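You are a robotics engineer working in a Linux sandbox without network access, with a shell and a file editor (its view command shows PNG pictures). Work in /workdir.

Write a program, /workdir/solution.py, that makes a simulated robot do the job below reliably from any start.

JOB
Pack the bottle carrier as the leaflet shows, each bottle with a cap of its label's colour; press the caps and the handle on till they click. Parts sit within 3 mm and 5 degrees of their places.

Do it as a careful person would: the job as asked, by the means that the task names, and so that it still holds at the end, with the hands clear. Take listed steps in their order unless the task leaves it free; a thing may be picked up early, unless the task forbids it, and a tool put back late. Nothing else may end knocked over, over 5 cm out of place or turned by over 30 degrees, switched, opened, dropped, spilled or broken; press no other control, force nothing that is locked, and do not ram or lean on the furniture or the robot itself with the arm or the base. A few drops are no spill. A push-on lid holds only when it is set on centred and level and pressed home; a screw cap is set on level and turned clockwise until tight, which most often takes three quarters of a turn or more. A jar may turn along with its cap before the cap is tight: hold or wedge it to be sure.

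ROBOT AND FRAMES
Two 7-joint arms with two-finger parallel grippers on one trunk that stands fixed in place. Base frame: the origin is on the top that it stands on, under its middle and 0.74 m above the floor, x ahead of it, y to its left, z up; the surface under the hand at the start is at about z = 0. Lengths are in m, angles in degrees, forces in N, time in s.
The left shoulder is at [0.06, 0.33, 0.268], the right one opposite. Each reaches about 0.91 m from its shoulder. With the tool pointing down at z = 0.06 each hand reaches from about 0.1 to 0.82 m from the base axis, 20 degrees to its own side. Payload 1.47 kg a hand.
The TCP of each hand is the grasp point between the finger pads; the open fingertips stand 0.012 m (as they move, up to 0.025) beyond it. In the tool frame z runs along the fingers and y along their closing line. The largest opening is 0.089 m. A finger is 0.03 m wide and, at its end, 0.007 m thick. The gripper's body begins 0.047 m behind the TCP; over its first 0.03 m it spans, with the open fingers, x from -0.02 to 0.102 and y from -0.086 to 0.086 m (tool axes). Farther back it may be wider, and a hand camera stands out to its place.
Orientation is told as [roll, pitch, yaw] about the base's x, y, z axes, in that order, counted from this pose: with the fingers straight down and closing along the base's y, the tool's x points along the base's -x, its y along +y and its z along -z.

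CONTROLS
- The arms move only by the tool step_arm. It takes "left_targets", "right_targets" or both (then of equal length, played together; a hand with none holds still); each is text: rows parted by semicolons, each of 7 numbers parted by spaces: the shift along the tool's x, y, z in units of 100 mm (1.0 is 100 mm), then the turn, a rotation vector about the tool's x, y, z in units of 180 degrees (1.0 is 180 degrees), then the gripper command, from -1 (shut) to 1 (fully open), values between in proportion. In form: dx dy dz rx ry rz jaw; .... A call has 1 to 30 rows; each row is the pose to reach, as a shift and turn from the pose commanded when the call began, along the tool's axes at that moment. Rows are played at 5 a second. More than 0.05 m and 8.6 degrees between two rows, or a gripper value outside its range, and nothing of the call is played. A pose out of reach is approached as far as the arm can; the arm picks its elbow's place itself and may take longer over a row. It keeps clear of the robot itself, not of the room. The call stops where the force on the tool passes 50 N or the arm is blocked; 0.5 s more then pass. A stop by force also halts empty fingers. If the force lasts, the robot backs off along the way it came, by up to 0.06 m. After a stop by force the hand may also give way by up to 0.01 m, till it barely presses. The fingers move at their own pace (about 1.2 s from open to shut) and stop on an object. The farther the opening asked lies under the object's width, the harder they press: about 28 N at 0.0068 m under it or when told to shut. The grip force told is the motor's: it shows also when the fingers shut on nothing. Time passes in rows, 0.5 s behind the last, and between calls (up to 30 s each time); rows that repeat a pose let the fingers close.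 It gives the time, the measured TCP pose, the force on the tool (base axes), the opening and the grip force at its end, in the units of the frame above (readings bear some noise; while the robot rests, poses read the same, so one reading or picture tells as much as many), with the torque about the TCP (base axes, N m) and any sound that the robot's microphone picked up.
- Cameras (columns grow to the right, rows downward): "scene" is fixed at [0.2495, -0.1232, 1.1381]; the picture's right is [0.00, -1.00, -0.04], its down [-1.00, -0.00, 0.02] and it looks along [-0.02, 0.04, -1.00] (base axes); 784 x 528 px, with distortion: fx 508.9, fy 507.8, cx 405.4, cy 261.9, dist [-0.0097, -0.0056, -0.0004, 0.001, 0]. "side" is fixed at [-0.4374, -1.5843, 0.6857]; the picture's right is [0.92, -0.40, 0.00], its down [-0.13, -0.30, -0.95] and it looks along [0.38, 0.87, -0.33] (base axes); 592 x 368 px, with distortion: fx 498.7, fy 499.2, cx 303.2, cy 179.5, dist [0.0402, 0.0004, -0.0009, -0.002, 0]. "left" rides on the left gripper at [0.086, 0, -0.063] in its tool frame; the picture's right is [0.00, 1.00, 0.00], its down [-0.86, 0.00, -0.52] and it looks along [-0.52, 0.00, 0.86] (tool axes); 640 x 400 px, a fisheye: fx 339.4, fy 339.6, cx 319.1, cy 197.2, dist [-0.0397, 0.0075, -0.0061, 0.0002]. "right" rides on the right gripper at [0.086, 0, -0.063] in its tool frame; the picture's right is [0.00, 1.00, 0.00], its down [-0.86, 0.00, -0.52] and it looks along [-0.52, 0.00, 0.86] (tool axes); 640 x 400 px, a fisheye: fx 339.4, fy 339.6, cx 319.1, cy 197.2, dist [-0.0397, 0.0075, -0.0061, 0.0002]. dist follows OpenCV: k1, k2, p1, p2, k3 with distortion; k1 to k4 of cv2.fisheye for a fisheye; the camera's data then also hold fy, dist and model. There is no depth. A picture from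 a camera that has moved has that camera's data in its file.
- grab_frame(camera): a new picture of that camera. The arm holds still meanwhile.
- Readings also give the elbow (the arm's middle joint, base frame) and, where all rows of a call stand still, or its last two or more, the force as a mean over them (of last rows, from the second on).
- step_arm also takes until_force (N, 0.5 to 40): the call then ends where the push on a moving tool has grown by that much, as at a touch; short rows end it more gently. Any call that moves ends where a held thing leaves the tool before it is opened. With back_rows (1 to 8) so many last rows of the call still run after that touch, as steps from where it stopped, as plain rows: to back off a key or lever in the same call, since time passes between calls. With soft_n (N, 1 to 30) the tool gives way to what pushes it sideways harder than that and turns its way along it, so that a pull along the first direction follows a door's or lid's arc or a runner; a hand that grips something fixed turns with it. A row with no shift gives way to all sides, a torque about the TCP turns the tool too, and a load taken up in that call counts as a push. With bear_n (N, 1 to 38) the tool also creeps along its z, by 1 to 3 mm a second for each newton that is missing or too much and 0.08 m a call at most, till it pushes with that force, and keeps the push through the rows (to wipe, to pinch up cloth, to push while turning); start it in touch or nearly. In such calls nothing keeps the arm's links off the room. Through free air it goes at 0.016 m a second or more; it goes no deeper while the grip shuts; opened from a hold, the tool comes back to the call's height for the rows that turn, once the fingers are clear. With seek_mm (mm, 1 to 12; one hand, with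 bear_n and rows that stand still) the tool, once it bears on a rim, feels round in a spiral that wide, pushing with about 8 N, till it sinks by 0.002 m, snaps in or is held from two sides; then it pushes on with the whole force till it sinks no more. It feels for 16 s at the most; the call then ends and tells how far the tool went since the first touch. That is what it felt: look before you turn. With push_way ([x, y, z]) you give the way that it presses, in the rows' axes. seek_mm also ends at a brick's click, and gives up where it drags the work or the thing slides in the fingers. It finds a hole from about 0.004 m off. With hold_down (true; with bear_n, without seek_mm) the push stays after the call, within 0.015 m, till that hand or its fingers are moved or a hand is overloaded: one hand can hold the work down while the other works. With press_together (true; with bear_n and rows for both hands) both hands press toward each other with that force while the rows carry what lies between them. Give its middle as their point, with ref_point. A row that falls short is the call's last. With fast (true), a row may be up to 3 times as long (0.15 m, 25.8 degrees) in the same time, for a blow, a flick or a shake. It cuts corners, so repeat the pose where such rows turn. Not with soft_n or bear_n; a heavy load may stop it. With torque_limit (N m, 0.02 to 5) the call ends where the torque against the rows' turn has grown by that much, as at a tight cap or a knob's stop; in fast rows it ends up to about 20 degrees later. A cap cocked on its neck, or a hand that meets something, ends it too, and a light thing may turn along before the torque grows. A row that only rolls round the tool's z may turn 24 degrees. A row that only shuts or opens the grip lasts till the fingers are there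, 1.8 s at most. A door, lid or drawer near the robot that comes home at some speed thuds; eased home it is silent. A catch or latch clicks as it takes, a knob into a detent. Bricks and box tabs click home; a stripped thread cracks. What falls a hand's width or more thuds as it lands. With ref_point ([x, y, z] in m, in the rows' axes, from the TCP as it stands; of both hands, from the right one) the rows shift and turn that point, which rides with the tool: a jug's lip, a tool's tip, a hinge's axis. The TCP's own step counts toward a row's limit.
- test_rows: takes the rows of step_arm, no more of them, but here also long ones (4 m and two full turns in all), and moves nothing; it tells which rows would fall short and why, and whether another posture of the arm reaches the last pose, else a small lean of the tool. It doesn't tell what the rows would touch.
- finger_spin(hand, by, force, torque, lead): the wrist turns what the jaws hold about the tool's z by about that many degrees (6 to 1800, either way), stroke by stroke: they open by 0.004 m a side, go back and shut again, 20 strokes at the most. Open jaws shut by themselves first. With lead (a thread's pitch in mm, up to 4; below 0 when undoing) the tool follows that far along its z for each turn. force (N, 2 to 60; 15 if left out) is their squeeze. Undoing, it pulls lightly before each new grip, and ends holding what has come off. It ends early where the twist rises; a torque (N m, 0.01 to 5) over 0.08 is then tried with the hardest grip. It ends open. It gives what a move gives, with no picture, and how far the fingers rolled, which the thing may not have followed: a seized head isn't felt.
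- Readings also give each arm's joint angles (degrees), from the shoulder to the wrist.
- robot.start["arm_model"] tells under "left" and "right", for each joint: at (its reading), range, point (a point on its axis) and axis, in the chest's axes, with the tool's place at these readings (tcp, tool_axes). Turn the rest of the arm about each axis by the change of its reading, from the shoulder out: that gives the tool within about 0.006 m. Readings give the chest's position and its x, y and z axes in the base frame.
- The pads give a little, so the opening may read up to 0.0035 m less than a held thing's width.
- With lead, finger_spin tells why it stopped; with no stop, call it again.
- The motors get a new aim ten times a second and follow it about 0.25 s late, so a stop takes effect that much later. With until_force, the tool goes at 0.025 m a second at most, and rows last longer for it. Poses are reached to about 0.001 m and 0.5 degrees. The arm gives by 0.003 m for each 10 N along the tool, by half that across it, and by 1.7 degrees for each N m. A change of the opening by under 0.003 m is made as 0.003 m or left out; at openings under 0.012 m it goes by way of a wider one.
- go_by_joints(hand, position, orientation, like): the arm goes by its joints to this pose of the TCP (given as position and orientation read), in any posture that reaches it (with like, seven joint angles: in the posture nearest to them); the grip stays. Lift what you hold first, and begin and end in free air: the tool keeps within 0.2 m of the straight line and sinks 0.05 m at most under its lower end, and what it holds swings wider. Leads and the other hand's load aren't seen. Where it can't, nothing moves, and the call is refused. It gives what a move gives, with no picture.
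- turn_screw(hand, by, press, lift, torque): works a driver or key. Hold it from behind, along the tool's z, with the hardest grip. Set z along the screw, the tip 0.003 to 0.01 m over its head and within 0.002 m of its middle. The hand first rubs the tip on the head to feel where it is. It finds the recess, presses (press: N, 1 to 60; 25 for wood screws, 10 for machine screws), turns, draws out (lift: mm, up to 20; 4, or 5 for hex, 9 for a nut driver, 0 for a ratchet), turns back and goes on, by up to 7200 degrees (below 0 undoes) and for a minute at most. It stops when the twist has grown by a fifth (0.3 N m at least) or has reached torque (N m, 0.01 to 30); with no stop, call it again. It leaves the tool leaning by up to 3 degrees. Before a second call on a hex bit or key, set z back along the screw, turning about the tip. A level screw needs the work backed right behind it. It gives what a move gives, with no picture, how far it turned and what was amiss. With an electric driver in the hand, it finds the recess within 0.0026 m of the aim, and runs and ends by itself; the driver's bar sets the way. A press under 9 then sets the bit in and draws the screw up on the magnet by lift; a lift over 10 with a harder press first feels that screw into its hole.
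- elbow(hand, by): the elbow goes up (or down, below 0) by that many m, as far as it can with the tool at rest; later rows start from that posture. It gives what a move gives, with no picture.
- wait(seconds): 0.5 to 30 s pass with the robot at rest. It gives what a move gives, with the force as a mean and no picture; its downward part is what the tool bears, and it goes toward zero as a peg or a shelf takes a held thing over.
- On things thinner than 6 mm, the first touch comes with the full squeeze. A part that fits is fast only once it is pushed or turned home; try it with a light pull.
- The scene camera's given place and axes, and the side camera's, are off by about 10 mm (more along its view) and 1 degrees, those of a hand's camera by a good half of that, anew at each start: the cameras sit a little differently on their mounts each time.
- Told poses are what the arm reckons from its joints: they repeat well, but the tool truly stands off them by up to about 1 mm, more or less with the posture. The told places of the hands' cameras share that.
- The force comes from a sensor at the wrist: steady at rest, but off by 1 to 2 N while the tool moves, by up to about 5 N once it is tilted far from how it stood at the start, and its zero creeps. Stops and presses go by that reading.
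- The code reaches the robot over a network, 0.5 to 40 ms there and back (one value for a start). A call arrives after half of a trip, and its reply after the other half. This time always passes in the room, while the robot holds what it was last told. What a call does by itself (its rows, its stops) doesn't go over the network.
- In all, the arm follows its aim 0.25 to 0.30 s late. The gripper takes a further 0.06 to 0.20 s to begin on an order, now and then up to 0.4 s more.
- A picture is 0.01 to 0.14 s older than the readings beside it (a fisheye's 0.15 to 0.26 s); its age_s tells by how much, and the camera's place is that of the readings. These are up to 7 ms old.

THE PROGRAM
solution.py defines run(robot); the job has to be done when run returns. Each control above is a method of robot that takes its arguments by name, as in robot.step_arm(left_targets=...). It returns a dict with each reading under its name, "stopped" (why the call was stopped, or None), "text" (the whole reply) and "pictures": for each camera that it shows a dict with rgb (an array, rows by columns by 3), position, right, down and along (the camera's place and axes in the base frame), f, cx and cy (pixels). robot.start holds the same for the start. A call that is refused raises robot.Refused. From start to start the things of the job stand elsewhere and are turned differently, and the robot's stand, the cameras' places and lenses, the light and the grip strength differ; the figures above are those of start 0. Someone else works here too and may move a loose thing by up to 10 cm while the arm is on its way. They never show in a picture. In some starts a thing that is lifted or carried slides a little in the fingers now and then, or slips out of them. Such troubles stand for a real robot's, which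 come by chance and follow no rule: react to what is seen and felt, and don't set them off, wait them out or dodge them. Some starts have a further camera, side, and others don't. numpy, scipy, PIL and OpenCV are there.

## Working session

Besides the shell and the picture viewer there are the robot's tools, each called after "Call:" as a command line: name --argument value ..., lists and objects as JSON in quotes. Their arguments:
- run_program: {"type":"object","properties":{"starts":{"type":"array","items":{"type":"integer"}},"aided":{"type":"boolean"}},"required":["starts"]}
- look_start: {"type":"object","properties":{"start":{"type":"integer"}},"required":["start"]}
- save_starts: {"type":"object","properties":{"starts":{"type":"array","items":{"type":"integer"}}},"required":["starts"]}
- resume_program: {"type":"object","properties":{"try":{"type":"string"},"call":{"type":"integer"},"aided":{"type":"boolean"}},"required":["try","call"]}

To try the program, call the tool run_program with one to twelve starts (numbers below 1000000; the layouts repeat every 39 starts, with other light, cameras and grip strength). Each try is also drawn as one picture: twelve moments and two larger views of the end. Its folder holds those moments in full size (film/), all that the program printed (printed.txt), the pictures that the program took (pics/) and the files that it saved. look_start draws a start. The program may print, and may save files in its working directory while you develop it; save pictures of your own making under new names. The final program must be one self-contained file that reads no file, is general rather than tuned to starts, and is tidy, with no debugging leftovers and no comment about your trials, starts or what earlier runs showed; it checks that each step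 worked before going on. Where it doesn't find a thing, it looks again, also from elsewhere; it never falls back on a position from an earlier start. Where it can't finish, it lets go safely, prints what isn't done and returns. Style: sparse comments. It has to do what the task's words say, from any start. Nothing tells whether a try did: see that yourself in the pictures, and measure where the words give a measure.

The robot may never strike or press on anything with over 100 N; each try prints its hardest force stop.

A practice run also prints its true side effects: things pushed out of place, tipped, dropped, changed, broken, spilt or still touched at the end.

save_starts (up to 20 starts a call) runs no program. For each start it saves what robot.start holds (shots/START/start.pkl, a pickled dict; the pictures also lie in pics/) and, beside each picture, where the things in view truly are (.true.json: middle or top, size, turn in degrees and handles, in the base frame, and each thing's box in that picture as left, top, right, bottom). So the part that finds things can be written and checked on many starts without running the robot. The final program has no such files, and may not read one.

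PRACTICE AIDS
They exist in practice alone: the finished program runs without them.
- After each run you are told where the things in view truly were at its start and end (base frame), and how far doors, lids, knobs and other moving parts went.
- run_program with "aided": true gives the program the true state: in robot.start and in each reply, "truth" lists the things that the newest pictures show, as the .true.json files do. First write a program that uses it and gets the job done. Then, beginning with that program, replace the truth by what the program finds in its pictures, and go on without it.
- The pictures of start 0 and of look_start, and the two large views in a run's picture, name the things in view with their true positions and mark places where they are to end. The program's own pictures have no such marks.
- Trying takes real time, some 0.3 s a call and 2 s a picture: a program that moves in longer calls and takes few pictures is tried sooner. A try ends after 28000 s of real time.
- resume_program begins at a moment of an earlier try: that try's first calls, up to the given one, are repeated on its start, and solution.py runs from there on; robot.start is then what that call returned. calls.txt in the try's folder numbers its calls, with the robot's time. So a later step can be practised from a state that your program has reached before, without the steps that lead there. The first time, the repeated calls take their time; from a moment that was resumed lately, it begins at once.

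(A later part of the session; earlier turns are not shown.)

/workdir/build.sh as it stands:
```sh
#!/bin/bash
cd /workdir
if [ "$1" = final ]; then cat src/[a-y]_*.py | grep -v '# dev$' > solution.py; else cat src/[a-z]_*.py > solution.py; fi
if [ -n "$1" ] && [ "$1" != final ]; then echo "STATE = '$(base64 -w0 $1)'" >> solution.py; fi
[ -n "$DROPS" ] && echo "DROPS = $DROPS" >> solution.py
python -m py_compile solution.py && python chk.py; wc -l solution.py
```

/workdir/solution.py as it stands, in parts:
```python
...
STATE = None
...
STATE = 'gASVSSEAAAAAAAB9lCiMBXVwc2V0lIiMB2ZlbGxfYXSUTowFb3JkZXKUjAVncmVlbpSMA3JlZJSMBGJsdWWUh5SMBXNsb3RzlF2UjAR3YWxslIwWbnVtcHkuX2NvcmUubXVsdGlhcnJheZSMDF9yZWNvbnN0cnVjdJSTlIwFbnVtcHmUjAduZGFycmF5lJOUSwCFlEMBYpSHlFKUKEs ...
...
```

Call:
resume_program --try "044_start39" --call 534

```text
start 39: the program ran to its end; ended at 1019 s after 182 calls; force stops 0; side effects: none; picture: runs/045_start39/film.png
truly, at the start (base frame, m): wooden bottle carrier middle [0.333, -0.14, 0.089], turned 115.0 degrees; long divider middle [0.435, -0.385, 0.038], turned -90.0 degrees; short divider middle [0.355, -0.385, 0.038], turned -90.0 degrees; short divider middle [0.395, -0.385, 0.038], turned -90.0 degrees; oil bottle middle [0.118, -0.092, 0.063], turned -134.0 degrees; oil bottle middle [0.196, -0.065, 0.063], turned 6.0 degrees; vinegar bottle middle [0.063, 0.208, 0.063], turned -114.0 degrees; vinegar bottle middle [0.228, 0.316, 0.063], turned -30.0 degrees; must bottle middle [0.236, 0.08, 0.063], turned -143.0 degrees; must bottle middle [0.113, 0.086, 0.063], turned 110.0 degrees; green bottle cap middle [0.183, -0.474, 0.014], turned -101.0 degrees; green bottle cap middle [0.374, -0.472, 0.014],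 turned -118.0 degrees; red bottle cap middle [0.227, -0.407, 0.014], turned -15.0 degrees; red bottle cap middle [0.164, -0.373, 0.014], turned 82.0 degrees; blue bottle cap middle [0.174, -0.262, 0.014], turned 7.0 degrees; blue bottle cap middle [0.301, -0.447, 0.014], turned -113.0 degrees
truly, at the end (base frame, m): wooden bottle carrier middle [0.335, -0.139, 0.089], turned 116.0 degrees; long divider middle [0.335, -0.139, 0.038], turned 116.0 degrees; short divider middle [0.324, -0.117, 0.038], turned 26.0 degrees; short divider middle [0.345, -0.161, 0.038], turned 26.0 degrees; oil bottle middle [0.292, -0.105, 0.071], turned -129.0 degrees; oil bottle middle [0.337, -0.085, 0.071], turned -73.0 degrees; vinegar bottle middle [0.358, -0.129, 0.071], turned -6.0 degrees; vinegar bottle middle [0.314, -0.15, 0.071], turned -109.0 degrees; must bottle middle [0.378, -0.172, 0.071], turned -131.0 degrees; must bottle middle [0.335, -0.194, 0.071], turned 151.0 degrees; green bottle cap middle [0.337, -0.085, 0.124], turned -25.0 degrees; green bottle cap middle [0.292, -0.105, 0.124], turned -33.0 degrees; red bottle cap middle [0.227, -0.407, 0.014], turned -15.0 degrees; red bottle cap middle [0.314, -0.15, 0.124], turned -114.0 degrees; blue bottle cap middle [0.174, -0.262, 0.014], turned 7.0 degrees; blue bottle cap middle [0.301, -0.447, 0.014], turned -113.0 degrees
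Stopped: dev until
Not done: red cap, blue cap, blue cap, handle
```

```bash
cd /workdir && ./build.sh | tail -1; grep -c "^STATE = None" solution.py; tail -3 solution.py | cut -c1-100
```

```text
2272 solution.py
1
        T = planar(x, y, 0, z) @ turn(EZ, bearing(arm.hand, shift(x, y))[1]) @ FLIP @ turn(EY, arm.b
        room = j.world.room(arm.hand); arm.travel(j.plan(arm, room, T), room); arm.grip(0.08); arm.c
Hands.check_grip = staticmethod(check_grip)
```

Call:
run_program --starts '[51,52,53,54,55,56,57,58,59,60,72,88]'

```text
start 51: the program ran to its end; ended at 1325 s after 685 calls; force stops 0; side effects: none; picture: runs/046_start51/film.png
truly, at the start (base frame, m): wooden bottle carrier middle [0.207, 0.293, 0.089], turned -110.0 degrees; long divider middle [0.359, 0.013, 0.038], turned -65.0 degrees; short divider middle [0.287, -0.021, 0.038], turned -65.0 degrees; short divider middle [0.323, -0.004, 0.038], turned -65.0 degrees; oil bottle middle [0.3, 0.461, 0.063], turned -178.0 degrees; oil bottle middle [0.218, 0.73, 0.063], turned -29.0 degrees; vinegar bottle middle [0.242, 0.563, 0.063], turned 174.0 degrees; vinegar bottle middle [0.093, 0.452, 0.063], turned -31.0 degrees; must bottle middle [0.13, 0.575, 0.063], turned -150.0 degrees; must bottle middle [0.37, 0.242, 0.063], turned 132.0 degrees; green bottle cap middle [0.415, 0.157, 0.014], turned 59.0 degrees; green bottle cap middle [0.071, 0.065, 0.014], turned -48.0 degrees; red bottle cap middle [0.148, 0.139, 0.014], turned 147.0 degrees; red bottle cap middle [0.301, 0.12, 0.014], turned -157.0 degrees; blue bottle cap middle [0.434, -0.132, 0.014], turned -144.0 degrees; blue bottle cap middle [0.43, 0.02, 0.014], turned -55.0 degrees
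truly, at the end (base frame, m): wooden bottle carrier middle [0.261, 0.202, 0.089], turned -114.0 degrees; long divider middle [0.261, 0.202, 0.038], turned 66.0 degrees; short divider middle [0.271, 0.224, 0.038], turned -24.0 degrees; short divider middle [0.251, 0.179, 0.038], turned -24.0 degrees; oil bottle middle [0.258, 0.257, 0.071], turned -173.0 degrees; oil bottle middle [0.304, 0.236, 0.071], turned -173.0 degrees; vinegar bottle middle [0.239, 0.21, 0.071], turned 0.0 degrees; vinegar bottle middle [0.284, 0.192, 0.071], turned -161.0 degrees; must bottle middle [0.219, 0.167, 0.071], turned 51.0 degrees; must bottle middle [0.264, 0.147, 0.071], turned 168.0 degrees; green bottle cap middle [0.258, 0.257, 0.124], turned 95.0 degrees; green bottle cap middle [0.304, 0.236, 0.124], turned -147.0 degrees; red bottle cap middle [0.239, 0.21, 0.124], turned -117.0 degrees; red bottle cap middle [0.301, 0.12, 0.014], turned -157.0 degrees; blue bottle cap middle [0.434, -0.132, 0.014], turned -144.0 degrees; blue bottle cap middle [0.43, 0.02, 0.014], turned -55.0 degrees
long divider: the long divider did not find its groove
short divider: the left arm stopped in row 5 (left hand): the held thing left the tool; the commanded pose is now the measured one
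The short divider fell
red cap: no hand can take the red cap
red cap: no hand can take the red cap
red cap: no hand can take the red cap
red cap: no hand can take the red cap
red cap: no hand can take the red cap
red cap: no hand can take the red cap
red cap: no hand can take the red cap
red cap: no hand can take the red cap
red cap: no hand can take the red cap
Stopped: the red cap failed too often
Not done: red cap, blue cap, blue cap, handle

start 52: the program ran to its end; ended at 924 s after 600 calls; force stops 0; side effects: none; picture: runs/046_start52/film.png
truly, at the start (base frame, m): wooden bottle carrier middle [0.279, -0.111, 0.089], turned -97.0 degrees; long divider middle [0.456, -0.262, 0.038], turned -83.0 degrees; short divider middle [0.377, -0.272, 0.038], turned -83.0 degrees; short divider middle [0.416, -0.267, 0.038], turned -83.0 degrees; oil bottle middle [0.402, 0.033, 0.063], turned 147.0 degrees; oil bottle middle [0.365, 0.121, 0.063], turned -161.0 degrees; vinegar bottle middle [0.262, 0.224, 0.063], turned -3.0 degrees; vinegar bottle middle [0.267, 0.151, 0.063], turned -83.0 degrees; must bottle middle [0.165, 0.319, 0.063], turned -21.0 degrees; must bottle middle [0.236, 0.382, 0.063], turned -105.0 degrees; green bottle cap middle [0.196, 0.029, 0.014], turned -19.0 degrees; green bottle cap middle [0.225, 0.096, 0.014], turned -103.0 degrees; red bottle cap middle [0.088, -0.191, 0.014], turned -109.0 degrees; red bottle cap middle [0.242, -0.277, 0.014], turned -89.0 degrees; blue bottle cap middle [0.217, -0.44, 0.014], turned 51.0 degrees; blue bottle cap middle [0.159, -0.189, 0.014], turned 106.0 degrees
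truly, at the end (base frame, m): wooden bottle carrier middle [0.281, -0.11, 0.089], turned -97.0 degrees; long divider middle [0.281, -0.109, 0.038], turned -97.0 degrees; short divider middle [0.284, -0.085, 0.038], turned 173.0 degrees; short divider middle [0.279, -0.134, 0.038], turned 173.0 degrees; oil bottle middle [0.262, -0.057, 0.071], turned 155.0 degrees; oil bottle middle [0.311, -0.064, 0.071], turned -123.0 degrees; vinegar bottle middle [0.306, -0.112, 0.071], turned 20.0 degrees; vinegar bottle middle [0.257, -0.106, 0.071], turned -45.0 degrees; must bottle middle [0.3, -0.16, 0.071], turned 33.0 degrees; must bottle middle [0.252, -0.155, 0.071], turned -174.0 degrees; green bottle cap middle [0.311, -0.064, 0.124], turned 20.0 degrees; green bottle cap middle [0.262, -0.057, 0.124], turned -125.0 degrees; red bottle cap middle [0.306, -0.112, 0.124], turned -115.0 degrees; red bottle cap middle [0.257, -0.106, 0.124], turned -21.0 degrees; blue bottle cap middle [0.252, -0.155, 0.124], turned 147.0 degrees; blue bottle cap middle [0.3, -0.16, 0.124], turned 41.0 degrees
The carrier is packed.

start 53: the program ran to its end; ended at 994 s after 737 calls; force stops 0; side effects: none; picture: runs/046_start53/film.png
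truly, at the start (base frame, m): wooden bottle carrier middle [0.272, -0.105, 0.089], turned -118.0 degrees; long divider middle [0.465, -0.41, 0.038], turned -113.0 degrees; short divider middle [0.392, -0.379, 0.038], turned -113.0 degrees; short divider middle [0.428, -0.394, 0.038], turned -113.0 degrees; oil bottle middle [0.354, 0.061, 0.063], turned -37.0 degrees; oil bottle middle [0.44, 0.238, 0.063], turned -15.0 degrees; vinegar bottle middle [0.345, 0.312, 0.063], turned 44.0 degrees; vinegar bottle middle [0.428, 0.163, 0.063], turned 173.0 degrees; must bottle middle [0.459, -0.073, 0.063], turned 171.0 degrees; must bottle middle [0.308, 0.139, 0.063], turned -35.0 degrees; green bottle cap middle [0.187, -0.334, 0.014], turned 22.0 degrees; green bottle cap middle [0.295, -0.491, 0.014], turned 77.0 degrees; red bottle cap middle [0.428, -0.205, 0.014], turned -96.0 degrees; red bottle cap middle [0.196, -0.251, 0.014], turned 36.0 degrees; blue bottle cap middle [0.142, -0.228, 0.014], turned -174.0 degrees; blue bottle cap middle [0.268, -0.33, 0.014], turned 136.0 degrees
truly, at the end (base frame, m): wooden bottle carrier middle [0.274, -0.105, 0.089], turned -118.0 degrees; long divider middle [0.274, -0.105, 0.038], turned -118.0 degrees; short divider middle [0.285, -0.083, 0.038], turned 152.0 degrees; short divider middle [0.262, -0.127, 0.038], turned 152.0 degrees; oil bottle middle [0.276, -0.05, 0.071], turned -65.0 degrees; oil bottle middle [0.318, -0.074, 0.071], turned -73.0 degrees; vinegar bottle middle [0.253, -0.093, 0.071], turned 16.0 degrees; vinegar bottle middle [0.295, -0.116, 0.071], turned 175.0 degrees; must bottle middle [0.272, -0.159, 0.071], turned 159.0 degrees; must bottle middle [0.229, -0.136, 0.071], turned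 -3.0 degrees; green bottle cap middle [0.318, -0.074, 0.124], turned -36.0 degrees; green bottle cap middle [0.276, -0.05, 0.124], turned 140.0 degrees; red bottle cap middle [0.253, -0.093, 0.124], turned -49.0 degrees; red bottle cap middle [0.295, -0.116, 0.124], turned 106.0 degrees; blue bottle cap middle [0.272, -0.159, 0.124], turned 112.0 degrees; blue bottle cap middle [0.229, -0.136, 0.124], turned -158.0 degrees
red bottle: the left arm stopped in row 4 (left hand): the held thing left the tool; the commanded pose is now the measured one
The red bottle fell
green cap: the green cap is not where it was
handle: no hand can take the handle
handle: no hand can take the handle
handle: no hand can take the handle
handle: no hand can take the handle
handle: no hand can take the handle
handle: no hand can take the handle
handle: no hand can take the handle
handle: no hand can take the handle
handle: no hand can take the handle
Stopped: the handle failed too often
Not done: handle

start 54: the program ran to its end; ended at 1231 s after 793 calls; force stops 0; side effects: none; picture: runs/046_start54/film.png
truly, at the start (base frame, m): wooden bottle carrier middle [0.295, -0.25, 0.089], turned -90.0 degrees; long divider middle [0.415, -0.501, 0.038], turned -78.0 degrees; short divider middle [0.336, -0.518, 0.038], turned -78.0 degrees; short divider middle [0.376, -0.509, 0.038], turned -78.0 degrees; oil bottle middle [0.142, -0.202, 0.063], turned -102.0 degrees; oil bottle middle [0.206, 0.067, 0.063], turned 85.0 degrees; vinegar bottle middle [0.285, -0.012, 0.063], turned 93.0 degrees; vinegar bottle middle [0.212, -0.053, 0.063], turned -167.0 degrees; must bottle middle [0.027, -0.121, 0.063], turned -108.0 degrees; must bottle middle [0.361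, -0.071, 0.063], turned 44.0 degrees; green bottle cap middle [0.206, -0.571, 0.014], turned 170.0 degrees; green bottle cap middle [0.11, -0.547, 0.014], turned 80.0 degrees; red bottle cap middle [0.153, -0.267, 0.014], turned -77.0 degrees; red bottle cap middle [0.211, -0.191, 0.014], turned -101.0 degrees; blue bottle cap middle [0.536, -0.582, 0.014], turned -50.0 degrees; blue bottle cap middle [0.392, -0.37, 0.014], turned -141.0 degrees
truly, at the end (base frame, m): wooden bottle carrier middle [0.297, -0.249, 0.089], turned -90.0 degrees; long divider middle [0.297, -0.249, 0.038], turned -90.0 degrees; short divider middle [0.296, -0.225, 0.038], turned 0.0 degrees; short divider middle [0.297, -0.274, 0.038], turned 0.0 degrees; oil bottle middle [0.321, -0.201, 0.071], turned 153.0 degrees; oil bottle middle [0.273, -0.2, 0.071], turned 82.0 degrees; vinegar bottle middle [0.321, -0.25, 0.071], turned 34.0 degrees; vinegar bottle middle [0.272, -0.248, 0.071], turned -121.0 degrees; must bottle middle [0.273, -0.298, 0.071], turned 102.0 degrees; must bottle middle [0.321, -0.298, 0.071], turned -123.0 degrees; green bottle cap middle [0.273, -0.2, 0.124], turned -114.0 degrees; green bottle cap middle [0.321, -0.201, 0.124], turned 53.0 degrees; red bottle cap middle [0.272, -0.248, 0.124], turned -142.0 degrees; red bottle cap middle [0.321, -0.25, 0.124], turned 95.0 degrees; blue bottle cap middle [0.273, -0.298, 0.124], turned -65.0 degrees; blue bottle cap middle [0.321, -0.298, 0.124], turned -97.0 degrees
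green bottle: the right arm stopped in row 4 (right hand): the held thing left the tool; the commanded pose is now the measured on
The green bottle fell
blue bottle: the right arm stopped in row 5 (right hand): the held thing left the tool; the commanded pose is now the measured one
The blue bottle fell
blue bottle: the left arm stopped in row 4 (left hand): the held thing left the tool; the commanded pose is now the measured one
The blue bottle fell
green cap: the right arm stopped in row 7 (right hand): the held thing left the tool; the commanded pose is now the measured one
The green cap fell
The carrier is packed.

start 55: the program ran to its end; ended at 944 s after 625 calls; force stops 0; side effects: none; picture: runs/046_start55/film.png
truly, at the start (base frame, m): wooden bottle carrier middle [0.289, 0.261, 0.089], turned -89.0 degrees; long divider middle [0.446, -0.022, 0.038], turned -115.0 degrees; short divider middle [0.374, 0.012, 0.038], turned -115.0 degrees; short divider middle [0.41, -0.005, 0.038], turned -115.0 degrees; oil bottle middle [0.197, 0.651, 0.063], turned 138.0 degrees; oil bottle middle [0.427, 0.365, 0.063], turned 40.0 degrees; vinegar bottle middle [0.328, 0.523, 0.063], turned 134.0 degrees; vinegar bottle middle [0.436, 0.568, 0.063], turned -63.0 degrees; must bottle middle [0.186, 0.292, 0.063], turned 116.0 degrees; must bottle middle [0.056, 0.532, 0.063], turned -41.0 degrees; green bottle cap middle [0.186, 0.163, 0.014], turned -140.0 degrees; green bottle cap middle [0.317, 0.04, 0.014], turned -133.0 degrees; red bottle cap middle [0.295, -0.057, 0.014], turned 93.0 degrees; red bottle cap middle [0.068, 0.175, 0.014], turned -8.0 degrees; blue bottle cap middle [0.443, 0.147, 0.014], turned -179.0 degrees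; blue bottle cap middle [0.407, 0.197, 0.014], turned -90.0 degrees
truly, at the end (base frame, m): wooden bottle carrier middle [0.292, 0.261, 0.089], turned -89.0 degrees; long divider middle [0.292, 0.26, 0.038], turned 91.0 degrees; short divider middle [0.292, 0.285, 0.038], turned 1.0 degrees; short divider middle [0.293, 0.236, 0.038], turned 1.0 degrees; oil bottle middle [0.317, 0.309, 0.071], turned 35.0 degrees; oil bottle middle [0.268, 0.31, 0.071], turned 100.0 degrees; vinegar bottle middle [0.317, 0.261, 0.071], turned 104.0 degrees; vinegar bottle middle [0.269, 0.26, 0.071], turned 163.0 degrees; must bottle middle [0.318, 0.212, 0.071], turned 177.0 degrees; must bottle middle [0.267, 0.212, 0.071], turned 170.0 degrees; green bottle cap middle [0.317, 0.309, 0.124], turned -79.0 degrees; green bottle cap middle [0.268, 0.31, 0.124], turned -57.0 degrees; red bottle cap middle [0.269, 0.26, 0.124], turned 153.0 degrees; red bottle cap middle [0.317, 0.261, 0.124], turned 70.0 degrees; blue bottle cap middle [0.267, 0.212, 0.124], turned 169.0 degrees; blue bottle cap middle [0.318, 0.212, 0.124], turned -149.0 degrees
The carrier is packed.

start 56: the program ran to its end; ended at 981 s after 684 calls; force stops 0; side effects: none; picture: runs/046_start56/film.png
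truly, at the start (base frame, m): wooden bottle carrier middle [0.364, -0.406, 0.089], turned -139.0 degrees; long divider middle [0.641, -0.362, 0.038], turned -76.0 degrees; short divider middle [0.564, -0.382, 0.038], turned -76.0 degrees; short divider middle [0.602, -0.372, 0.038], turned -76.0 degrees; oil bottle middle [0.172, -0.34, 0.063], turned 10.0 degrees; oil bottle middle [0.205, -0.096, 0.063], turned 24.0 degrees; vinegar bottle middle [0.095, -0.22, 0.063], turned -82.0 degrees; vinegar bottle middle [0.465, -0.183, 0.063], turned 6.0 degrees; must bottle middle [0.021, -0.127, 0.063], turned -101.0 degrees; must bottle middle [0.321, -0.066, 0.063], turned -85.0 degrees; green bottle cap middle [0.735, -0.567, 0.014], turned -144.0 degrees; green bottle cap middle [0.374, -0.694, 0.014], turned -30.0 degrees; red bottle cap middle [0.475, -0.504, 0.014], turned 87.0 degrees; red bottle cap middle [0.386, -0.588, 0.014], turned 91.0 degrees; blue bottle cap middle [0.345, -0.294, 0.014], turned 110.0 degrees; blue bottle cap middle [0.415, -0.256, 0.014], turned -29.0 degrees
truly, at the end (base frame, m): wooden bottle carrier middle [0.365, -0.408, 0.089], turned -139.0 degrees; long divider middle [0.365, -0.408, 0.038], turned 41.0 degrees; short divider middle [0.347, -0.424, 0.038], turned -49.0 degrees; short divider middle [0.384, -0.392, 0.038], turned -49.0 degrees; oil bottle middle [0.313, -0.421, 0.071], turned 65.0 degrees; oil bottle middle [0.345, -0.459, 0.071], turned -25.0 degrees; vinegar bottle middle [0.35, -0.39, 0.071], turned 153.0 degrees; vinegar bottle middle [0.382, -0.426, 0.071], turned 15.0 degrees; must bottle middle [0.387, -0.357, 0.071], turned -180.0 degrees; must bottle middle [0.418, -0.395, 0.071], turned -59.0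 degrees; green bottle cap middle [0.313, -0.421, 0.124], turned -104.0 degrees; green bottle cap middle [0.345, -0.459, 0.124], turned -3.0 degrees; red bottle cap middle [0.35, -0.39, 0.124], turned 104.0 degrees; red bottle cap middle [0.382, -0.426, 0.124], turned 132.0 degrees; blue bottle cap middle [0.387, -0.357, 0.124], turned -10.0 degrees; blue bottle cap middle [0.418, -0.395, 0.124], turned -17.0 degrees
green cap: the green cap is not where it was
green cap: the top of the green bottle is not to be seen
green cap: the top of the green bottle is not to be seen
The carrier is packed.

start 57: the program ran to its end; ended at 944 s after 661 calls; force stops 0; side effects: none; picture: runs/046_start57/film.png
truly, at the start (base frame, m): wooden bottle carrier middle [0.333, -0.071, 0.089], turned -5.0 degrees; long divider middle [0.469, -0.431, 0.038], turned -110.0 degrees; short divider middle [0.393, -0.404, 0.038], turned -110.0 degrees; short divider middle [0.431, -0.417, 0.038], turned -110.0 degrees; oil bottle middle [0.135, 0.123, 0.063], turned 37.0 degrees; oil bottle middle [0.228, 0.149, 0.063], turned 49.0 degrees; vinegar bottle middle [0.24, 0.054, 0.063], turned 46.0 degrees; vinegar bottle middle [0.338, 0.088, 0.063], turned 35.0 degrees; must bottle middle [0.521, 0.194, 0.063], turned -95.0 degrees; must bottle middle [0.172, 0.226, 0.063], turned 138.0 degrees; green bottle cap middle [0.415, -0.201, 0.014], turned -40.0 degrees; green bottle cap middle [0.182, -0.444, 0.014], turned 139.0 degrees; red bottle cap middle [0.285, -0.221, 0.014], turned 165.0 degrees; red bottle cap middle [0.186, -0.387, 0.014], turned 114.0 degrees; blue bottle cap middle [0.355, -0.3, 0.014], turned 18.0 degrees; blue bottle cap middle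 [0.285, -0.492, 0.014], turned -175.0 degrees
truly, at the end (base frame, m): wooden bottle carrier middle [0.389, -0.018, 0.089], turned -4.0 degrees; long divider middle [0.389, -0.018, 0.038], turned 176.0 degrees; short divider middle [0.365, -0.016, 0.038], turned -94.0 degrees; short divider middle [0.414, -0.019, 0.038], turned -94.0 degrees; oil bottle middle [0.343, 0.011, 0.071], turned 122.0 degrees; oil bottle middle [0.339, -0.039, 0.071], turned 59.0 degrees; vinegar bottle middle [0.392, 0.007, 0.071], turned 87.0 degrees; vinegar bottle middle [0.388, -0.042, 0.071], turned 59.0 degrees; must bottle middle [0.436, -0.046, 0.071], turned -71.0 degrees; must bottle middle [0.44, 0.002, 0.071], turned 133.0 degrees; green bottle cap middle [0.339, -0.039, 0.124], turned -60.0 degrees; green bottle cap middle [0.343, 0.011, 0.124], turned -120.0 degrees; red bottle cap middle [0.388, -0.042, 0.124], turned 176.0 degrees; red bottle cap middle [0.392, 0.007, 0.124], turned -175.0 degrees; blue bottle cap middle [0.436, -0.046, 0.124], turned 59.0 degrees; blue bottle cap middle [0.44, 0.002, 0.124], turned -133.0 degrees
The carrier is packed.

start 58: the program ran to its end; ended at 907 s after 626 calls; force stops 0; side effects: none; picture: runs/046_start58/film.png
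truly, at the start (base frame, m): wooden bottle carrier middle [0.295, 0.05, 0.089], turned -90.0 degrees; long divider middle [0.403, -0.184, 0.038], turned -77.0 degrees; short divider middle [0.325, -0.202, 0.038], turned -77.0 degrees; short divider middle [0.364, -0.193, 0.038], turned -77.0 degrees; oil bottle middle [0.394, 0.143, 0.063], turned -5.0 degrees; oil bottle middle [0.226, 0.224, 0.063], turned 50.0 degrees; vinegar bottle middle [0.113, 0.09, 0.063], turned -40.0 degrees; vinegar bottle middle [0.304, 0.291, 0.063], turned -11.0 degrees; must bottle middle [0.091, 0.221, 0.063], turned 13.0 degrees; must bottle middle [0.523, 0.208, 0.063], turned -108.0 degrees; green bottle cap middle [0.193, -0.078, 0.014], turned -29.0 degrees; green bottle cap middle [0.417, 0.085, 0.014], turned 167.0 degrees; red bottle cap middle [0.332, -0.092, 0.014], turned -24.0 degrees; red bottle cap middle [0.322, -0.298, 0.014], turned 49.0 degrees; blue bottle cap middle [0.144, -0.175, 0.014], turned -52.0 degrees; blue bottle cap middle [0.422, -0.011, 0.014], turned -36.0 degrees
truly, at the end (base frame, m): wooden bottle carrier middle [0.297, 0.051, 0.089], turned -91.0 degrees; long divider middle [0.297, 0.051, 0.038], turned -91.0 degrees; short divider middle [0.297, 0.076, 0.038], turned 179.0 degrees; short divider middle [0.297, 0.027, 0.038], turned 179.0 degrees; oil bottle middle [0.273, 0.101, 0.071], turned -6.0 degrees; oil bottle middle [0.323, 0.099, 0.071], turned 21.0 degrees; vinegar bottle middle [0.273, 0.05, 0.071], turned -72.0 degrees; vinegar bottle middle [0.322, 0.05, 0.071], turned -42.0 degrees; must bottle middle [0.322, 0.003, 0.071], turned 128.0 degrees; must bottle middle [0.273, 0.003, 0.071], turned 146.0 degrees; green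 bottle cap middle [0.323, 0.099, 0.124], turned -45.0 degrees; green bottle cap middle [0.273, 0.101, 0.124], turned 121.0 degrees; red bottle cap middle [0.322, 0.05, 0.124], turned 65.0 degrees; red bottle cap middle [0.273, 0.05, 0.124], turned 108.0 degrees; blue bottle cap middle [0.322, 0.003, 0.124], turned -49.0 degrees; blue bottle cap middle [0.273, 0.003, 0.124], turned -8.0 degrees
The carrier is packed.

start 59: the program ran to its end; ended at 969 s after 630 calls; force stops 0; side effects: none; picture: runs/046_start59/film.png
truly, at the start (base frame, m): wooden bottle carrier middle [0.201, -0.178, 0.089], turned -172.0 degrees; long divider middle [0.346, -0.479, 0.038], turned -113.0 degrees; short divider middle [0.273, -0.447, 0.038], turned -113.0 degrees; short divider middle [0.31, -0.463, 0.038], turned -113.0 degrees; oil bottle middle [0.358, -0.264, 0.063], turned 118.0 degrees; oil bottle middle [0.37, -0.09, 0.063], turned -84.0 degrees; vinegar bottle middle [0.3, -0.065, 0.063], turned -129.0 degrees; vinegar bottle middle [0.425, 0.027, 0.063], turned 135.0 degrees; must bottle middle [0.363, -0.186, 0.063], turned -178.0 degrees; must bottle middle [0.165, 0.117, 0.063], turned -143.0 degrees; green bottle cap middle [0.182, -0.344, 0.014], turned -56.0 degrees; green bottle cap middle [0.353, -0.579, 0.014], turned -118.0 degrees; red bottle cap middle [0.259, -0.364, 0.014], turned 115.0 degrees; red bottle cap middle [0.337, -0.627, 0.014], turned 96.0 degrees; blue bottle cap middle [0.145, -0.411, 0.014], turned 142.0 degrees; blue bottle cap middle [0.195, -0.479, 0.014], turned 75.0 degrees
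truly, at the end (base frame, m): wooden bottle carrier middle [0.203, -0.176, 0.089], turned -172.0 degrees; long divider middle [0.203, -0.176, 0.038], turned -172.0 degrees; short divider middle [0.179, -0.18, 0.038], turned 98.0 degrees; short divider middle [0.227, -0.173, 0.038], turned 98.0 degrees; oil bottle middle [0.248, -0.144, 0.071], turned 81.0 degrees; oil bottle middle [0.255, -0.192, 0.071], turned -76.0 degrees; vinegar bottle middle [0.206, -0.2, 0.071], turned -118.0 degrees; vinegar bottle middle [0.199, -0.153, 0.071], turned 119.0 degrees; must bottle middle [0.152, -0.158, 0.071], turned 176.0 degrees; must bottle middle [0.159, -0.207, 0.071], turned -144.0 degrees; green bottle cap middle [0.255, -0.192, 0.124], turned 69.0 degrees; green bottle cap middle [0.248, -0.144, 0.124], turned -19.0 degrees; red bottle cap middle [0.206, -0.2, 0.124], turned -176.0 degrees; red bottle cap middle [0.199, -0.153, 0.124], turned -166.0 degrees; blue bottle cap middle [0.159, -0.207, 0.124], turned 165.0 degrees; blue bottle cap middle [0.152, -0.158, 0.124], turned 161.0 degrees
blue bottle: the right arm stopped in row 4 (right hand): the held thing left the tool; the commanded pose is now the measured one
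The blue bottle fell
The carrier is packed.

start 60: the program ran to its end; ended at 950 s after 623 calls; force stops 0; side effects: none; picture: runs/046_start60/film.png
truly, at the start (base frame, m): wooden bottle carrier middle [0.287, -0.103, 0.089], turned -97.0 degrees; long divider middle [0.365, -0.417, 0.038], turned -90.0 degrees; short divider middle [0.285, -0.417, 0.038], turned -90.0 degrees; short divider middle [0.325, -0.417, 0.038], turned -90.0 degrees; oil bottle middle [0.345, 0.039, 0.063], turned -178.0 degrees; oil bottle middle [0.186, 0.057, 0.063], turned 164.0 degrees; vinegar bottle middle [0.277, 0.141, 0.063], turned 124.0 degrees; vinegar bottle middle [0.132, -0.055, 0.063], turned 93.0 degrees; must bottle middle [0.119, 0.169, 0.063], turned -74.0 degrees; must bottle middle [0.227, 0.255, 0.063], turned 107.0 degrees; green bottle cap middle [0.393, -0.117, 0.014], turned 177.0 degrees; green bottle cap middle [0.191, -0.102, 0.014], turned -100.0 degrees; red bottle cap middle [0.368, -0.537, 0.014], turned 88.0 degrees; red bottle cap middle [0.188, -0.53, 0.014], turned 137.0 degrees; blue bottle cap middle [0.211, -0.419, 0.014], turned -166.0 degrees; blue bottle cap middle [0.25, -0.348, 0.014], turned -155.0 degrees
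truly, at the end (base frame, m): wooden bottle carrier middle [0.289, -0.102, 0.089], turned -97.0 degrees; long divider middle [0.29, -0.102, 0.038], turned 83.0 degrees; short divider middle [0.293, -0.078, 0.038], turned -7.0 degrees; short divider middle [0.286, -0.127, 0.038], turned -7.0 degrees; oil bottle middle [0.272, -0.051, 0.071], turned -170.0 degrees; oil bottle middle [0.319, -0.057, 0.071], turned -143.0 degrees; vinegar bottle middle [0.314, -0.105, 0.071], turned 102.0 degrees; vinegar bottle middle [0.266, -0.099, 0.071], turned 116.0 degrees; must bottle middle [0.307, -0.154, 0.071], turned 38.0 degrees; must bottle middle [0.258, -0.148, 0.071], turned 86.0 degrees; green bottle cap middle [0.272, -0.051, 0.124], turned 110.0 degrees; green bottle cap middle [0.319, -0.057, 0.124], turned 147.0 degrees; red bottle cap middle [0.266, -0.099, 0.124], turned 171.0 degrees; red bottle cap middle [0.314, -0.105, 0.124], turned -125.0 degrees; blue bottle cap middle [0.307, -0.154, 0.124], turned -72.0 degrees; blue bottle cap middle [0.258, -0.148, 0.124], turned -87.0 degrees
The carrier is packed.

start 72: the program ran to its end; ended at 701 s after 567 calls; force stops 0; side effects: none; picture: runs/046_start72/film.png
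truly, at the start (base frame, m): wooden bottle carrier middle [0.405, 0.339, 0.089], turned 37.0 degrees; long divider middle [0.435, 0.602, 0.038], turned 39.0 degrees; short divider middle [0.486, 0.54, 0.038], turned 39.0 degrees; short divider middle [0.46, 0.571, 0.038], turned 39.0 degrees; oil bottle middle [0.505, 0.236, 0.063], turned -26.0 degrees; oil bottle middle [0.202, 0.134, 0.063], turned 166.0 degrees; vinegar bottle middle [0.104, 0.061, 0.063], turned 116.0 degrees; vinegar bottle middle [0.154, -0.078, 0.063], turned 130.0 degrees; must bottle middle [0.357, 0.106, 0.063], turned 171.0 degrees; must bottle middle [0.351, -0.055, 0.063], turned 179.0 degrees; green bottle cap middle [0.527, 0.297, 0.014], turned 116.0 degrees; green bottle cap middle [0.594, 0.474, 0.014], turned -156.0 degrees; red bottle cap middle [0.596, 0.542, 0.014], turned -162.0 degrees; red bottle cap middle [0.336, 0.206, 0.014], turned 74.0 degrees; blue bottle cap middle [0.7, 0.478, 0.014], turned -120.0 degrees; blue bottle cap middle [0.58, 0.274, 0.014], turned -143.0 degrees
truly, at the end (base frame, m): wooden bottle carrier middle [0.405, 0.339, 0.089], turned 37.0 degrees; long divider middle [0.405, 0.339, 0.038], turned -143.0 degrees; short divider middle [0.424, 0.354, 0.038], turned 127.0 degrees; short divider middle [0.386, 0.324, 0.038], turned -53.0 degrees; oil bottle middle [0.536, 0.107, 0.063], turned -118.0 degrees; oil bottle middle [0.381, 0.29, 0.071], turned -128.0 degrees; vinegar bottle middle [0.104, 0.061, 0.063], turned 116.0 degrees; vinegar bottle middle [0.154, -0.078, 0.063], turned 130.0 degrees; must bottle middle [0.357, 0.106, 0.063], turned 171.0 degrees; must bottle middle [0.351, -0.055, 0.063], turned 179.0 degrees; green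 bottle cap middle [0.527, 0.297, 0.014], turned 116.0 degrees; green bottle cap middle [0.594, 0.474, 0.014], turned -156.0 degrees; red bottle cap middle [0.596, 0.542, 0.014], turned -162.0 degrees; red bottle cap middle [0.336, 0.206, 0.014], turned 74.0 degrees; blue bottle cap middle [0.7, 0.478, 0.014], turned -120.0 degrees; blue bottle cap middle [0.58, 0.274, 0.014], turned -143.0 degrees
green bottle: the carrier was not found where it was looked for
green bottle: the carrier was not found where it was looked for
green bottle: the carrier was not found where it was looked for
green bottle: the carrier was not found where it was looked for
green bottle: the carrier was not found where it was looked for
green bottle: the carrier was not found where it was looked for
green bottle: the carrier was not found where it was looked for
green bottle: the carrier was not found where it was looked for
green bottle: the carrier was not found where it was looked for
Stopped: the green bottle failed too often
Not done: green bottle, red bottle, red bottle, blue bottle, blue bottle, green cap, green cap, red cap, red cap, blue cap, blue c

start 88: the program ran to its end; ended at 1091 s after 743 calls; force stops 0; side effects: none; picture: runs/046_start88/film.png
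truly, at the start (base frame, m): wooden bottle carrier middle [0.575, -0.057, 0.089], turned -75.0 degrees; long divider middle [0.756, 0.134, 0.038], turned -25.0 degrees; short divider middle [0.723, 0.061, 0.038], turned -25.0 degrees; short divider middle [0.74, 0.098, 0.038], turned -25.0 degrees; oil bottle middle [0.334, -0.205, 0.063], turned -29.0 degrees; oil bottle middle [0.27, 0.171, 0.063], turned -80.0 degrees; vinegar bottle middle [0.136, -0.01, 0.063], turned 97.0 degrees; vinegar bottle middle [0.528, -0.205, 0.063], turned -7.0 degrees; must bottle middle [0.453, 0.152, 0.063], turned 166.0 degrees; must bottle middle [0.432, 0.081, 0.063], turned 140.0 degrees; green bottle cap middle [0.842, 0.209, 0.014], turned 139.0 degrees; green bottle cap middle [0.415, 0.002, 0.014], turned 128.0 degrees; red bottle cap middle [0.699, 0.004, 0.014], turned 140.0 degrees; red bottle cap middle [0.792, -0.17, 0.014], turned -43.0 degrees; blue bottle cap middle [0.721, -0.059, 0.014], turned 112.0 degrees; blue bottle cap middle [0.73, -0.151, 0.014], turned 29.0 degrees
truly, at the end (base frame, m): wooden bottle carrier middle [0.593, -0.043, 0.089], turned -87.0 degrees; long divider middle [0.593, -0.043, 0.038], turned -87.0 degrees; short divider middle [0.592, -0.019, 0.038], turned 3.0 degrees; short divider middle [0.594, -0.068, 0.038], turned 3.0 degrees; oil bottle middle [0.567, 0.005, 0.071], turned 5.0 degrees; oil bottle middle [0.614, 0.007, 0.071], turned -49.0 degrees; vinegar bottle middle [0.617, -0.042, 0.071], turned 25.0 degrees; vinegar bottle middle [0.568, -0.043, 0.071], turned 85.0 degrees; must bottle middle [0.619, -0.091, 0.071], turned 170.0 degrees; must bottle middle [0.571, -0.093, 0.071], turned 38.0 degrees; green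 bottle cap middle [0.614, 0.007, 0.124], turned 114.0 degrees; green bottle cap middle [0.567, 0.005, 0.124], turned 123.0 degrees; red bottle cap middle [0.699, 0.004, 0.014], turned 140.0 degrees; red bottle cap middle [0.568, -0.043, 0.124], turned -12.0 degrees; blue bottle cap middle [0.721, -0.059, 0.014], turned 112.0 degrees; blue bottle cap middle [0.73, -0.151, 0.014], turned 29.0 degrees
short divider: the short divider did not find its second groove
short divider: the short divider did not find its second groove
short divider: the short divider did not find its second groove
green cap: step_arm was refused: row 5 steps farther than a row can; nothing moved
red cap: the red cap is not where it was
red cap: step_arm was refused: row 7 steps farther than a row can; nothing moved
red cap: step_arm was refused: row 7 steps farther than a row can; nothing moved
red cap: step_arm was refused: row 7 steps farther than a row can; nothing moved
red cap: step_arm was refused: row 7 steps farther than a row can; nothing moved
red cap: step_arm was refused: row 7 steps farther than a row can; nothing moved
red cap: step_arm was refused: row 7 steps farther than a row can; nothing moved
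red cap: step_arm was refused: row 7 steps farther than a row can; nothing moved
red cap: step_arm was refused: row 7 steps farther than a row can; nothing moved
red cap: step_arm was refused: row 7 steps farther than a row can; nothing moved
Stopped: the red cap failed too often
Not done: red cap, blue cap, blue cap, handle
```

```bash
cd /workdir; echo ---53; grep -E "han\(|handle" runs/046_start53/log.txt | grep -v pack | cut -c1-200 | sed -E 's/prepare.*(han\([^)]*\)).*/prepare \1/' | head -14; echo ---72; grep -vE "check_load|measure|grip 0|   (rim|peck|level|down|end|push) |elbow" runs/046_start72/log.txt | sed -n '13,40p' | cut -c1-130
```

```text
---53
[9 t8 p5] see None +gbot(342,55) +rcap(186,-261) +bcap(130,-239) +han(73,69)
[30 t41 p7] see left ~gbot(353,64)14 ~han(84,82)17
[74 t92 p14] prepare ('green', 'red', 'blue') lea(533,-135) rac(430,-394) gbot(438,242) rbot(427,165) rbot(343,309) bbot(458,-74) rcap(428,-205) car(271,-105) bbot(306,140) gcap(296,-490) bcap(268,-33
[636 t918 p83] !! handle: no hand can take the handle
[648 t926 p86] !! handle: no hand can take the handle
[660 t934 p89] !! handle: no hand can take the handle
[672 t943 p92] !! handle: no hand can take the handle
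[684 t951 p95] !! handle: no hand can take the handle
[696 t960 p98] !! handle: no hand can take the handle
[708 t968 p101] !! handle: no hand can take the handle
[720 t977 p104] !! handle: no hand can take the handle
[732 t985 p107] !! handle: no hand can take the handle
[732 t985 p107] !! Stopped: the handle failed too often
[737 t994 p107] !! Not done: handle
---72
[79 t115 p17] slot ('long', 0.04) False
[93 t135 p19] go_to_seat [   0.32   -1.71    0.16 -141.47   30.  ]
[115 t172 p19]    height 3.1
[115 t172 p19] pack short divider
[120 t177 p20] go_over ===== short divider left sho(460,570) direct [  0.5   31.51   0.07   8.02 -20.  ]
[127 t191 p21] slot ('short', 0.0) False
[138 t207 p23] go_to_seat [  0.35  -4.94   0.16 -48.34 -19.9 ]
[162 t241 p23]    height 2.9
[162 t241 p23] pack short divider
[167 t245 p24] go_over ===== short divider left sho(485,540) direct [ 0.5  26.92  0.07 12.51 -0.  ]
[174 t258 p25] slot ('short', -0.04) False
[183 t272 p27] go_to_seat [  0.35   6.92   0.16 119.51  -0.1 ]
[212 t310 p27]    height 3.0
[212 t310 p27] pack green bottle
[220 t323 p28] go_over ===== green bottle left gbot(202,135) direct [  0.25 -54.18   0.13  -5.8  -20.  ]
[239 t351 p31] go_to_seat [  0.33  -6.96   0.21  13.71 -19.06]
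[245 t361 p31] pack green bottle
[249 t366 p32] go_over ===== green bottle left gbot(504,234) direct [  0.46 -11.28   0.13  71.23 -30.  ]
[265 t390 p35] see None +car(391,345)
[278 t401 p38] see None +car(391,345)
[283 t406 p39] !! green bottle: the carrier was not found where it was looked for
[283 t406 p39] pack green bottle
[292 t413 p41] see None +car(392,345)
[305 t424 p44] see None +car(392,345)
[310 t428 p45] !! green bottle: the carrier was not found where it was looked for
[310 t428 p45] pack green bottle
[319 t434 p47] see None +car(391,345)
[332 t444 p50] see None +car(391,345)
```

```bash
cd /workdir && grep -vE "check_load|measure carrier|grip 0\.0|grip 0 0.0 |\] see |elbow" runs/046_start88/log.txt | sed -n '17,46p' | cut -c1-140; grep -B6 -m1 "was refused" runs/046_start88/log.txt | cut -c1-140; grep -B5 -m1 "row 7 steps" runs/046_start88/log.txt | cut -c1-140
```

```text
[120 t172 p19]    height 3.0
[120 t172 p19] pack short divider
[125 t176 p20] go_over ===== short divider left sho(722,62) direct [  0.73 -22.1    0.07  -2.61  30.  ]
[129 t186 p21] measure short divider [ 0.11  0.12 -0.02  0.01  0.    0.04]
[132 t189 p21] grip 0 0.0048 25.9
[132 t189 p21] slot ('short', -0.04) False
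[137 t194 p22]    end -0.6
[141 t201 p23] go_to_seat [  0.64 -34.37   0.16  49.41  29.8 ]
[144 t206 p23]    rim -1.0 at [-8.89  6.12 64.37] rot [ 0.28 -0.02  0.06] F [-0.03 -0.1   0.3 ] M [-0.   -0.01  0.01]
[148 t211 p23]    rim 1.0 at [ 8.95  6.65 64.28] rot [ 0.28 -0.02  0.06] F [ 0.14 -0.25  0.9 ] M [0.02 0.01 0.01]
[152 t214 p23]    peck 6.0 at [-2.05  0.68 59.7 ] rot [0.1  4.11 0.16] F [-1.   -0.25 -0.5 ] M [-0.    0.03  0.01]
[154 t216 p23]    peck 6.5 at [ 1.22  0.27 63.85] rot [-0.08  4.21  0.17] F [ 1.16 -0.32  3.1 ] M [0.03 0.16 0.02]
[157 t218 p23]    peck 6.5 at [ 0.72  0.12 63.4 ] rot [0.01 4.01 0.11] F [-0.57  0.57  3.8 ] M [ 0.03  0.04 -0.  ]
[160 t220 p23]    peck 6.5 at [ 1.1  -1.42 63.42] rot [-0.01  4.11  0.91] F [-0.45  1.37  4.7 ] M [ 0.04  0.15 -0.03]
[163 t222 p23]    peck 6.5 at [ 1.7  -0.28 63.12] rot [0.1  4.11 0.36] F [-0.89  1.28  4.1 ] M [ 0.1   0.13 -0.  ]
[166 t224 p23]    peck 6.5 at [ 3.28 -0.19 63.12] rot [0.1  4.11 0.36] F [-0.09  2.31  3.7 ] M [ 0.02  0.08 -0.03]
[169 t226 p23]    peck 6.5 at [ 4.33  0.08 63.22] rot [0.   4.11 0.41] F [-0.59  0.47  3.1 ] M [0.06 0.03 0.01]
[172 t229 p23]    peck 6.5 at [ 5.98  0.05 63.01] rot [0.   4.11 0.41] F [0.44 1.23 3.4 ] M [0.09 0.11 0.03]
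[175 t231 p23]    peck 6.5 at [ 7.49 -0.17 62.79] rot [-0.08  4.01  0.37] F [ 0.48 -0.54  3.1 ] M [0.05 0.04 0.03]
[176 t232 p23] !! short divider: the short divider did not find its second groove
[176 t232 p23] pack short divider
[177 t232 p23] grip 0 0.0048 26.3
[182 t237 p24]    end -1.3
[186 t246 p25] go_to_seat [  0.64 -33.43   0.16  44.49  29.73]
[189 t251 p25]    rim -1.0 at [-9.23  6.29 62.73] rot [ 0.09  0.19 -0.16] F [-0.2   0.04  0.7 ] M [-0.03  0.07  0.01]
[192 t254 p25]    rim 1.0 at [ 9.29  6.59 63.89] rot [ 0.01 -0.21 -0.11] F [ 0.53  0.61 -0.2 ] M [-0.12 -0.01 -0.02]
[196 t257 p25]    peck 6.0 at [-1.42  0.04 59.88] rot [ 0.01  4.12 -0.11] F [-0.29  0.06  0.1 ] M [-0.03  0.04 -0.02]
[198 t258 p25]    peck 6.5 at [-0.07  0.62 63.03] rot [ 0.01  4.12 -0.11] F [-0.29  0.57  3.2 ] M [0.06 0.05 0.01]
[201 t260 p25]    peck 6.5 at [ 0.27  0.87 63.03] rot [ 0.03  4.12 -0.61] F [-0.39  0.59  3.5 ] M [ 0.04  0.11 -0.  ]
[204 t263 p25]    peck 6.5 at [ 0.37 -0.75 62.5 ] rot [-0.02  4.02  0.69] F [0.26 0.76 2.8 ] M [-0.01  0.06 -0.02]
[598 t834 p64]    push 0.0 at [ 0.96 -0.24  1.55] rot [-0.11 -0.2   0.  ] F [0.61 0.2  1.  ] M [0.04 0.07 0.  ]
[600 t839 p64] grip 0.032 0.032 0.1
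[604 t842 p64] grip 0 0.0 23.0
[606 t850 p64]    heard snap
[607 t852 p64]    height 2.2
[607 t852 p64] pack green cap
[617 t873 p64] !! green cap: step_arm was refused: row 5 steps farther than a row can; nothing moved
[713 t1019 p75] go_to_seat [ 0.58 29.3   0.19 19.   10.01]
[717 t1024 p75]    push 0.0 at [ 0.2  -0.57  0.45] rot [-0.19  0.04  0.14] F [-0.14  0.01  0.6 ] M [ 0.01 -0.   -0.  ]
[718 t1028 p75]    heard snap
[719 t1029 p75] grip 0.032 0.032 0.1
[720 t1030 p75] pack red cap
[721 t1030 p75] !! red cap: step_arm was refused: row 7 steps farther than a row can; nothing moved
```

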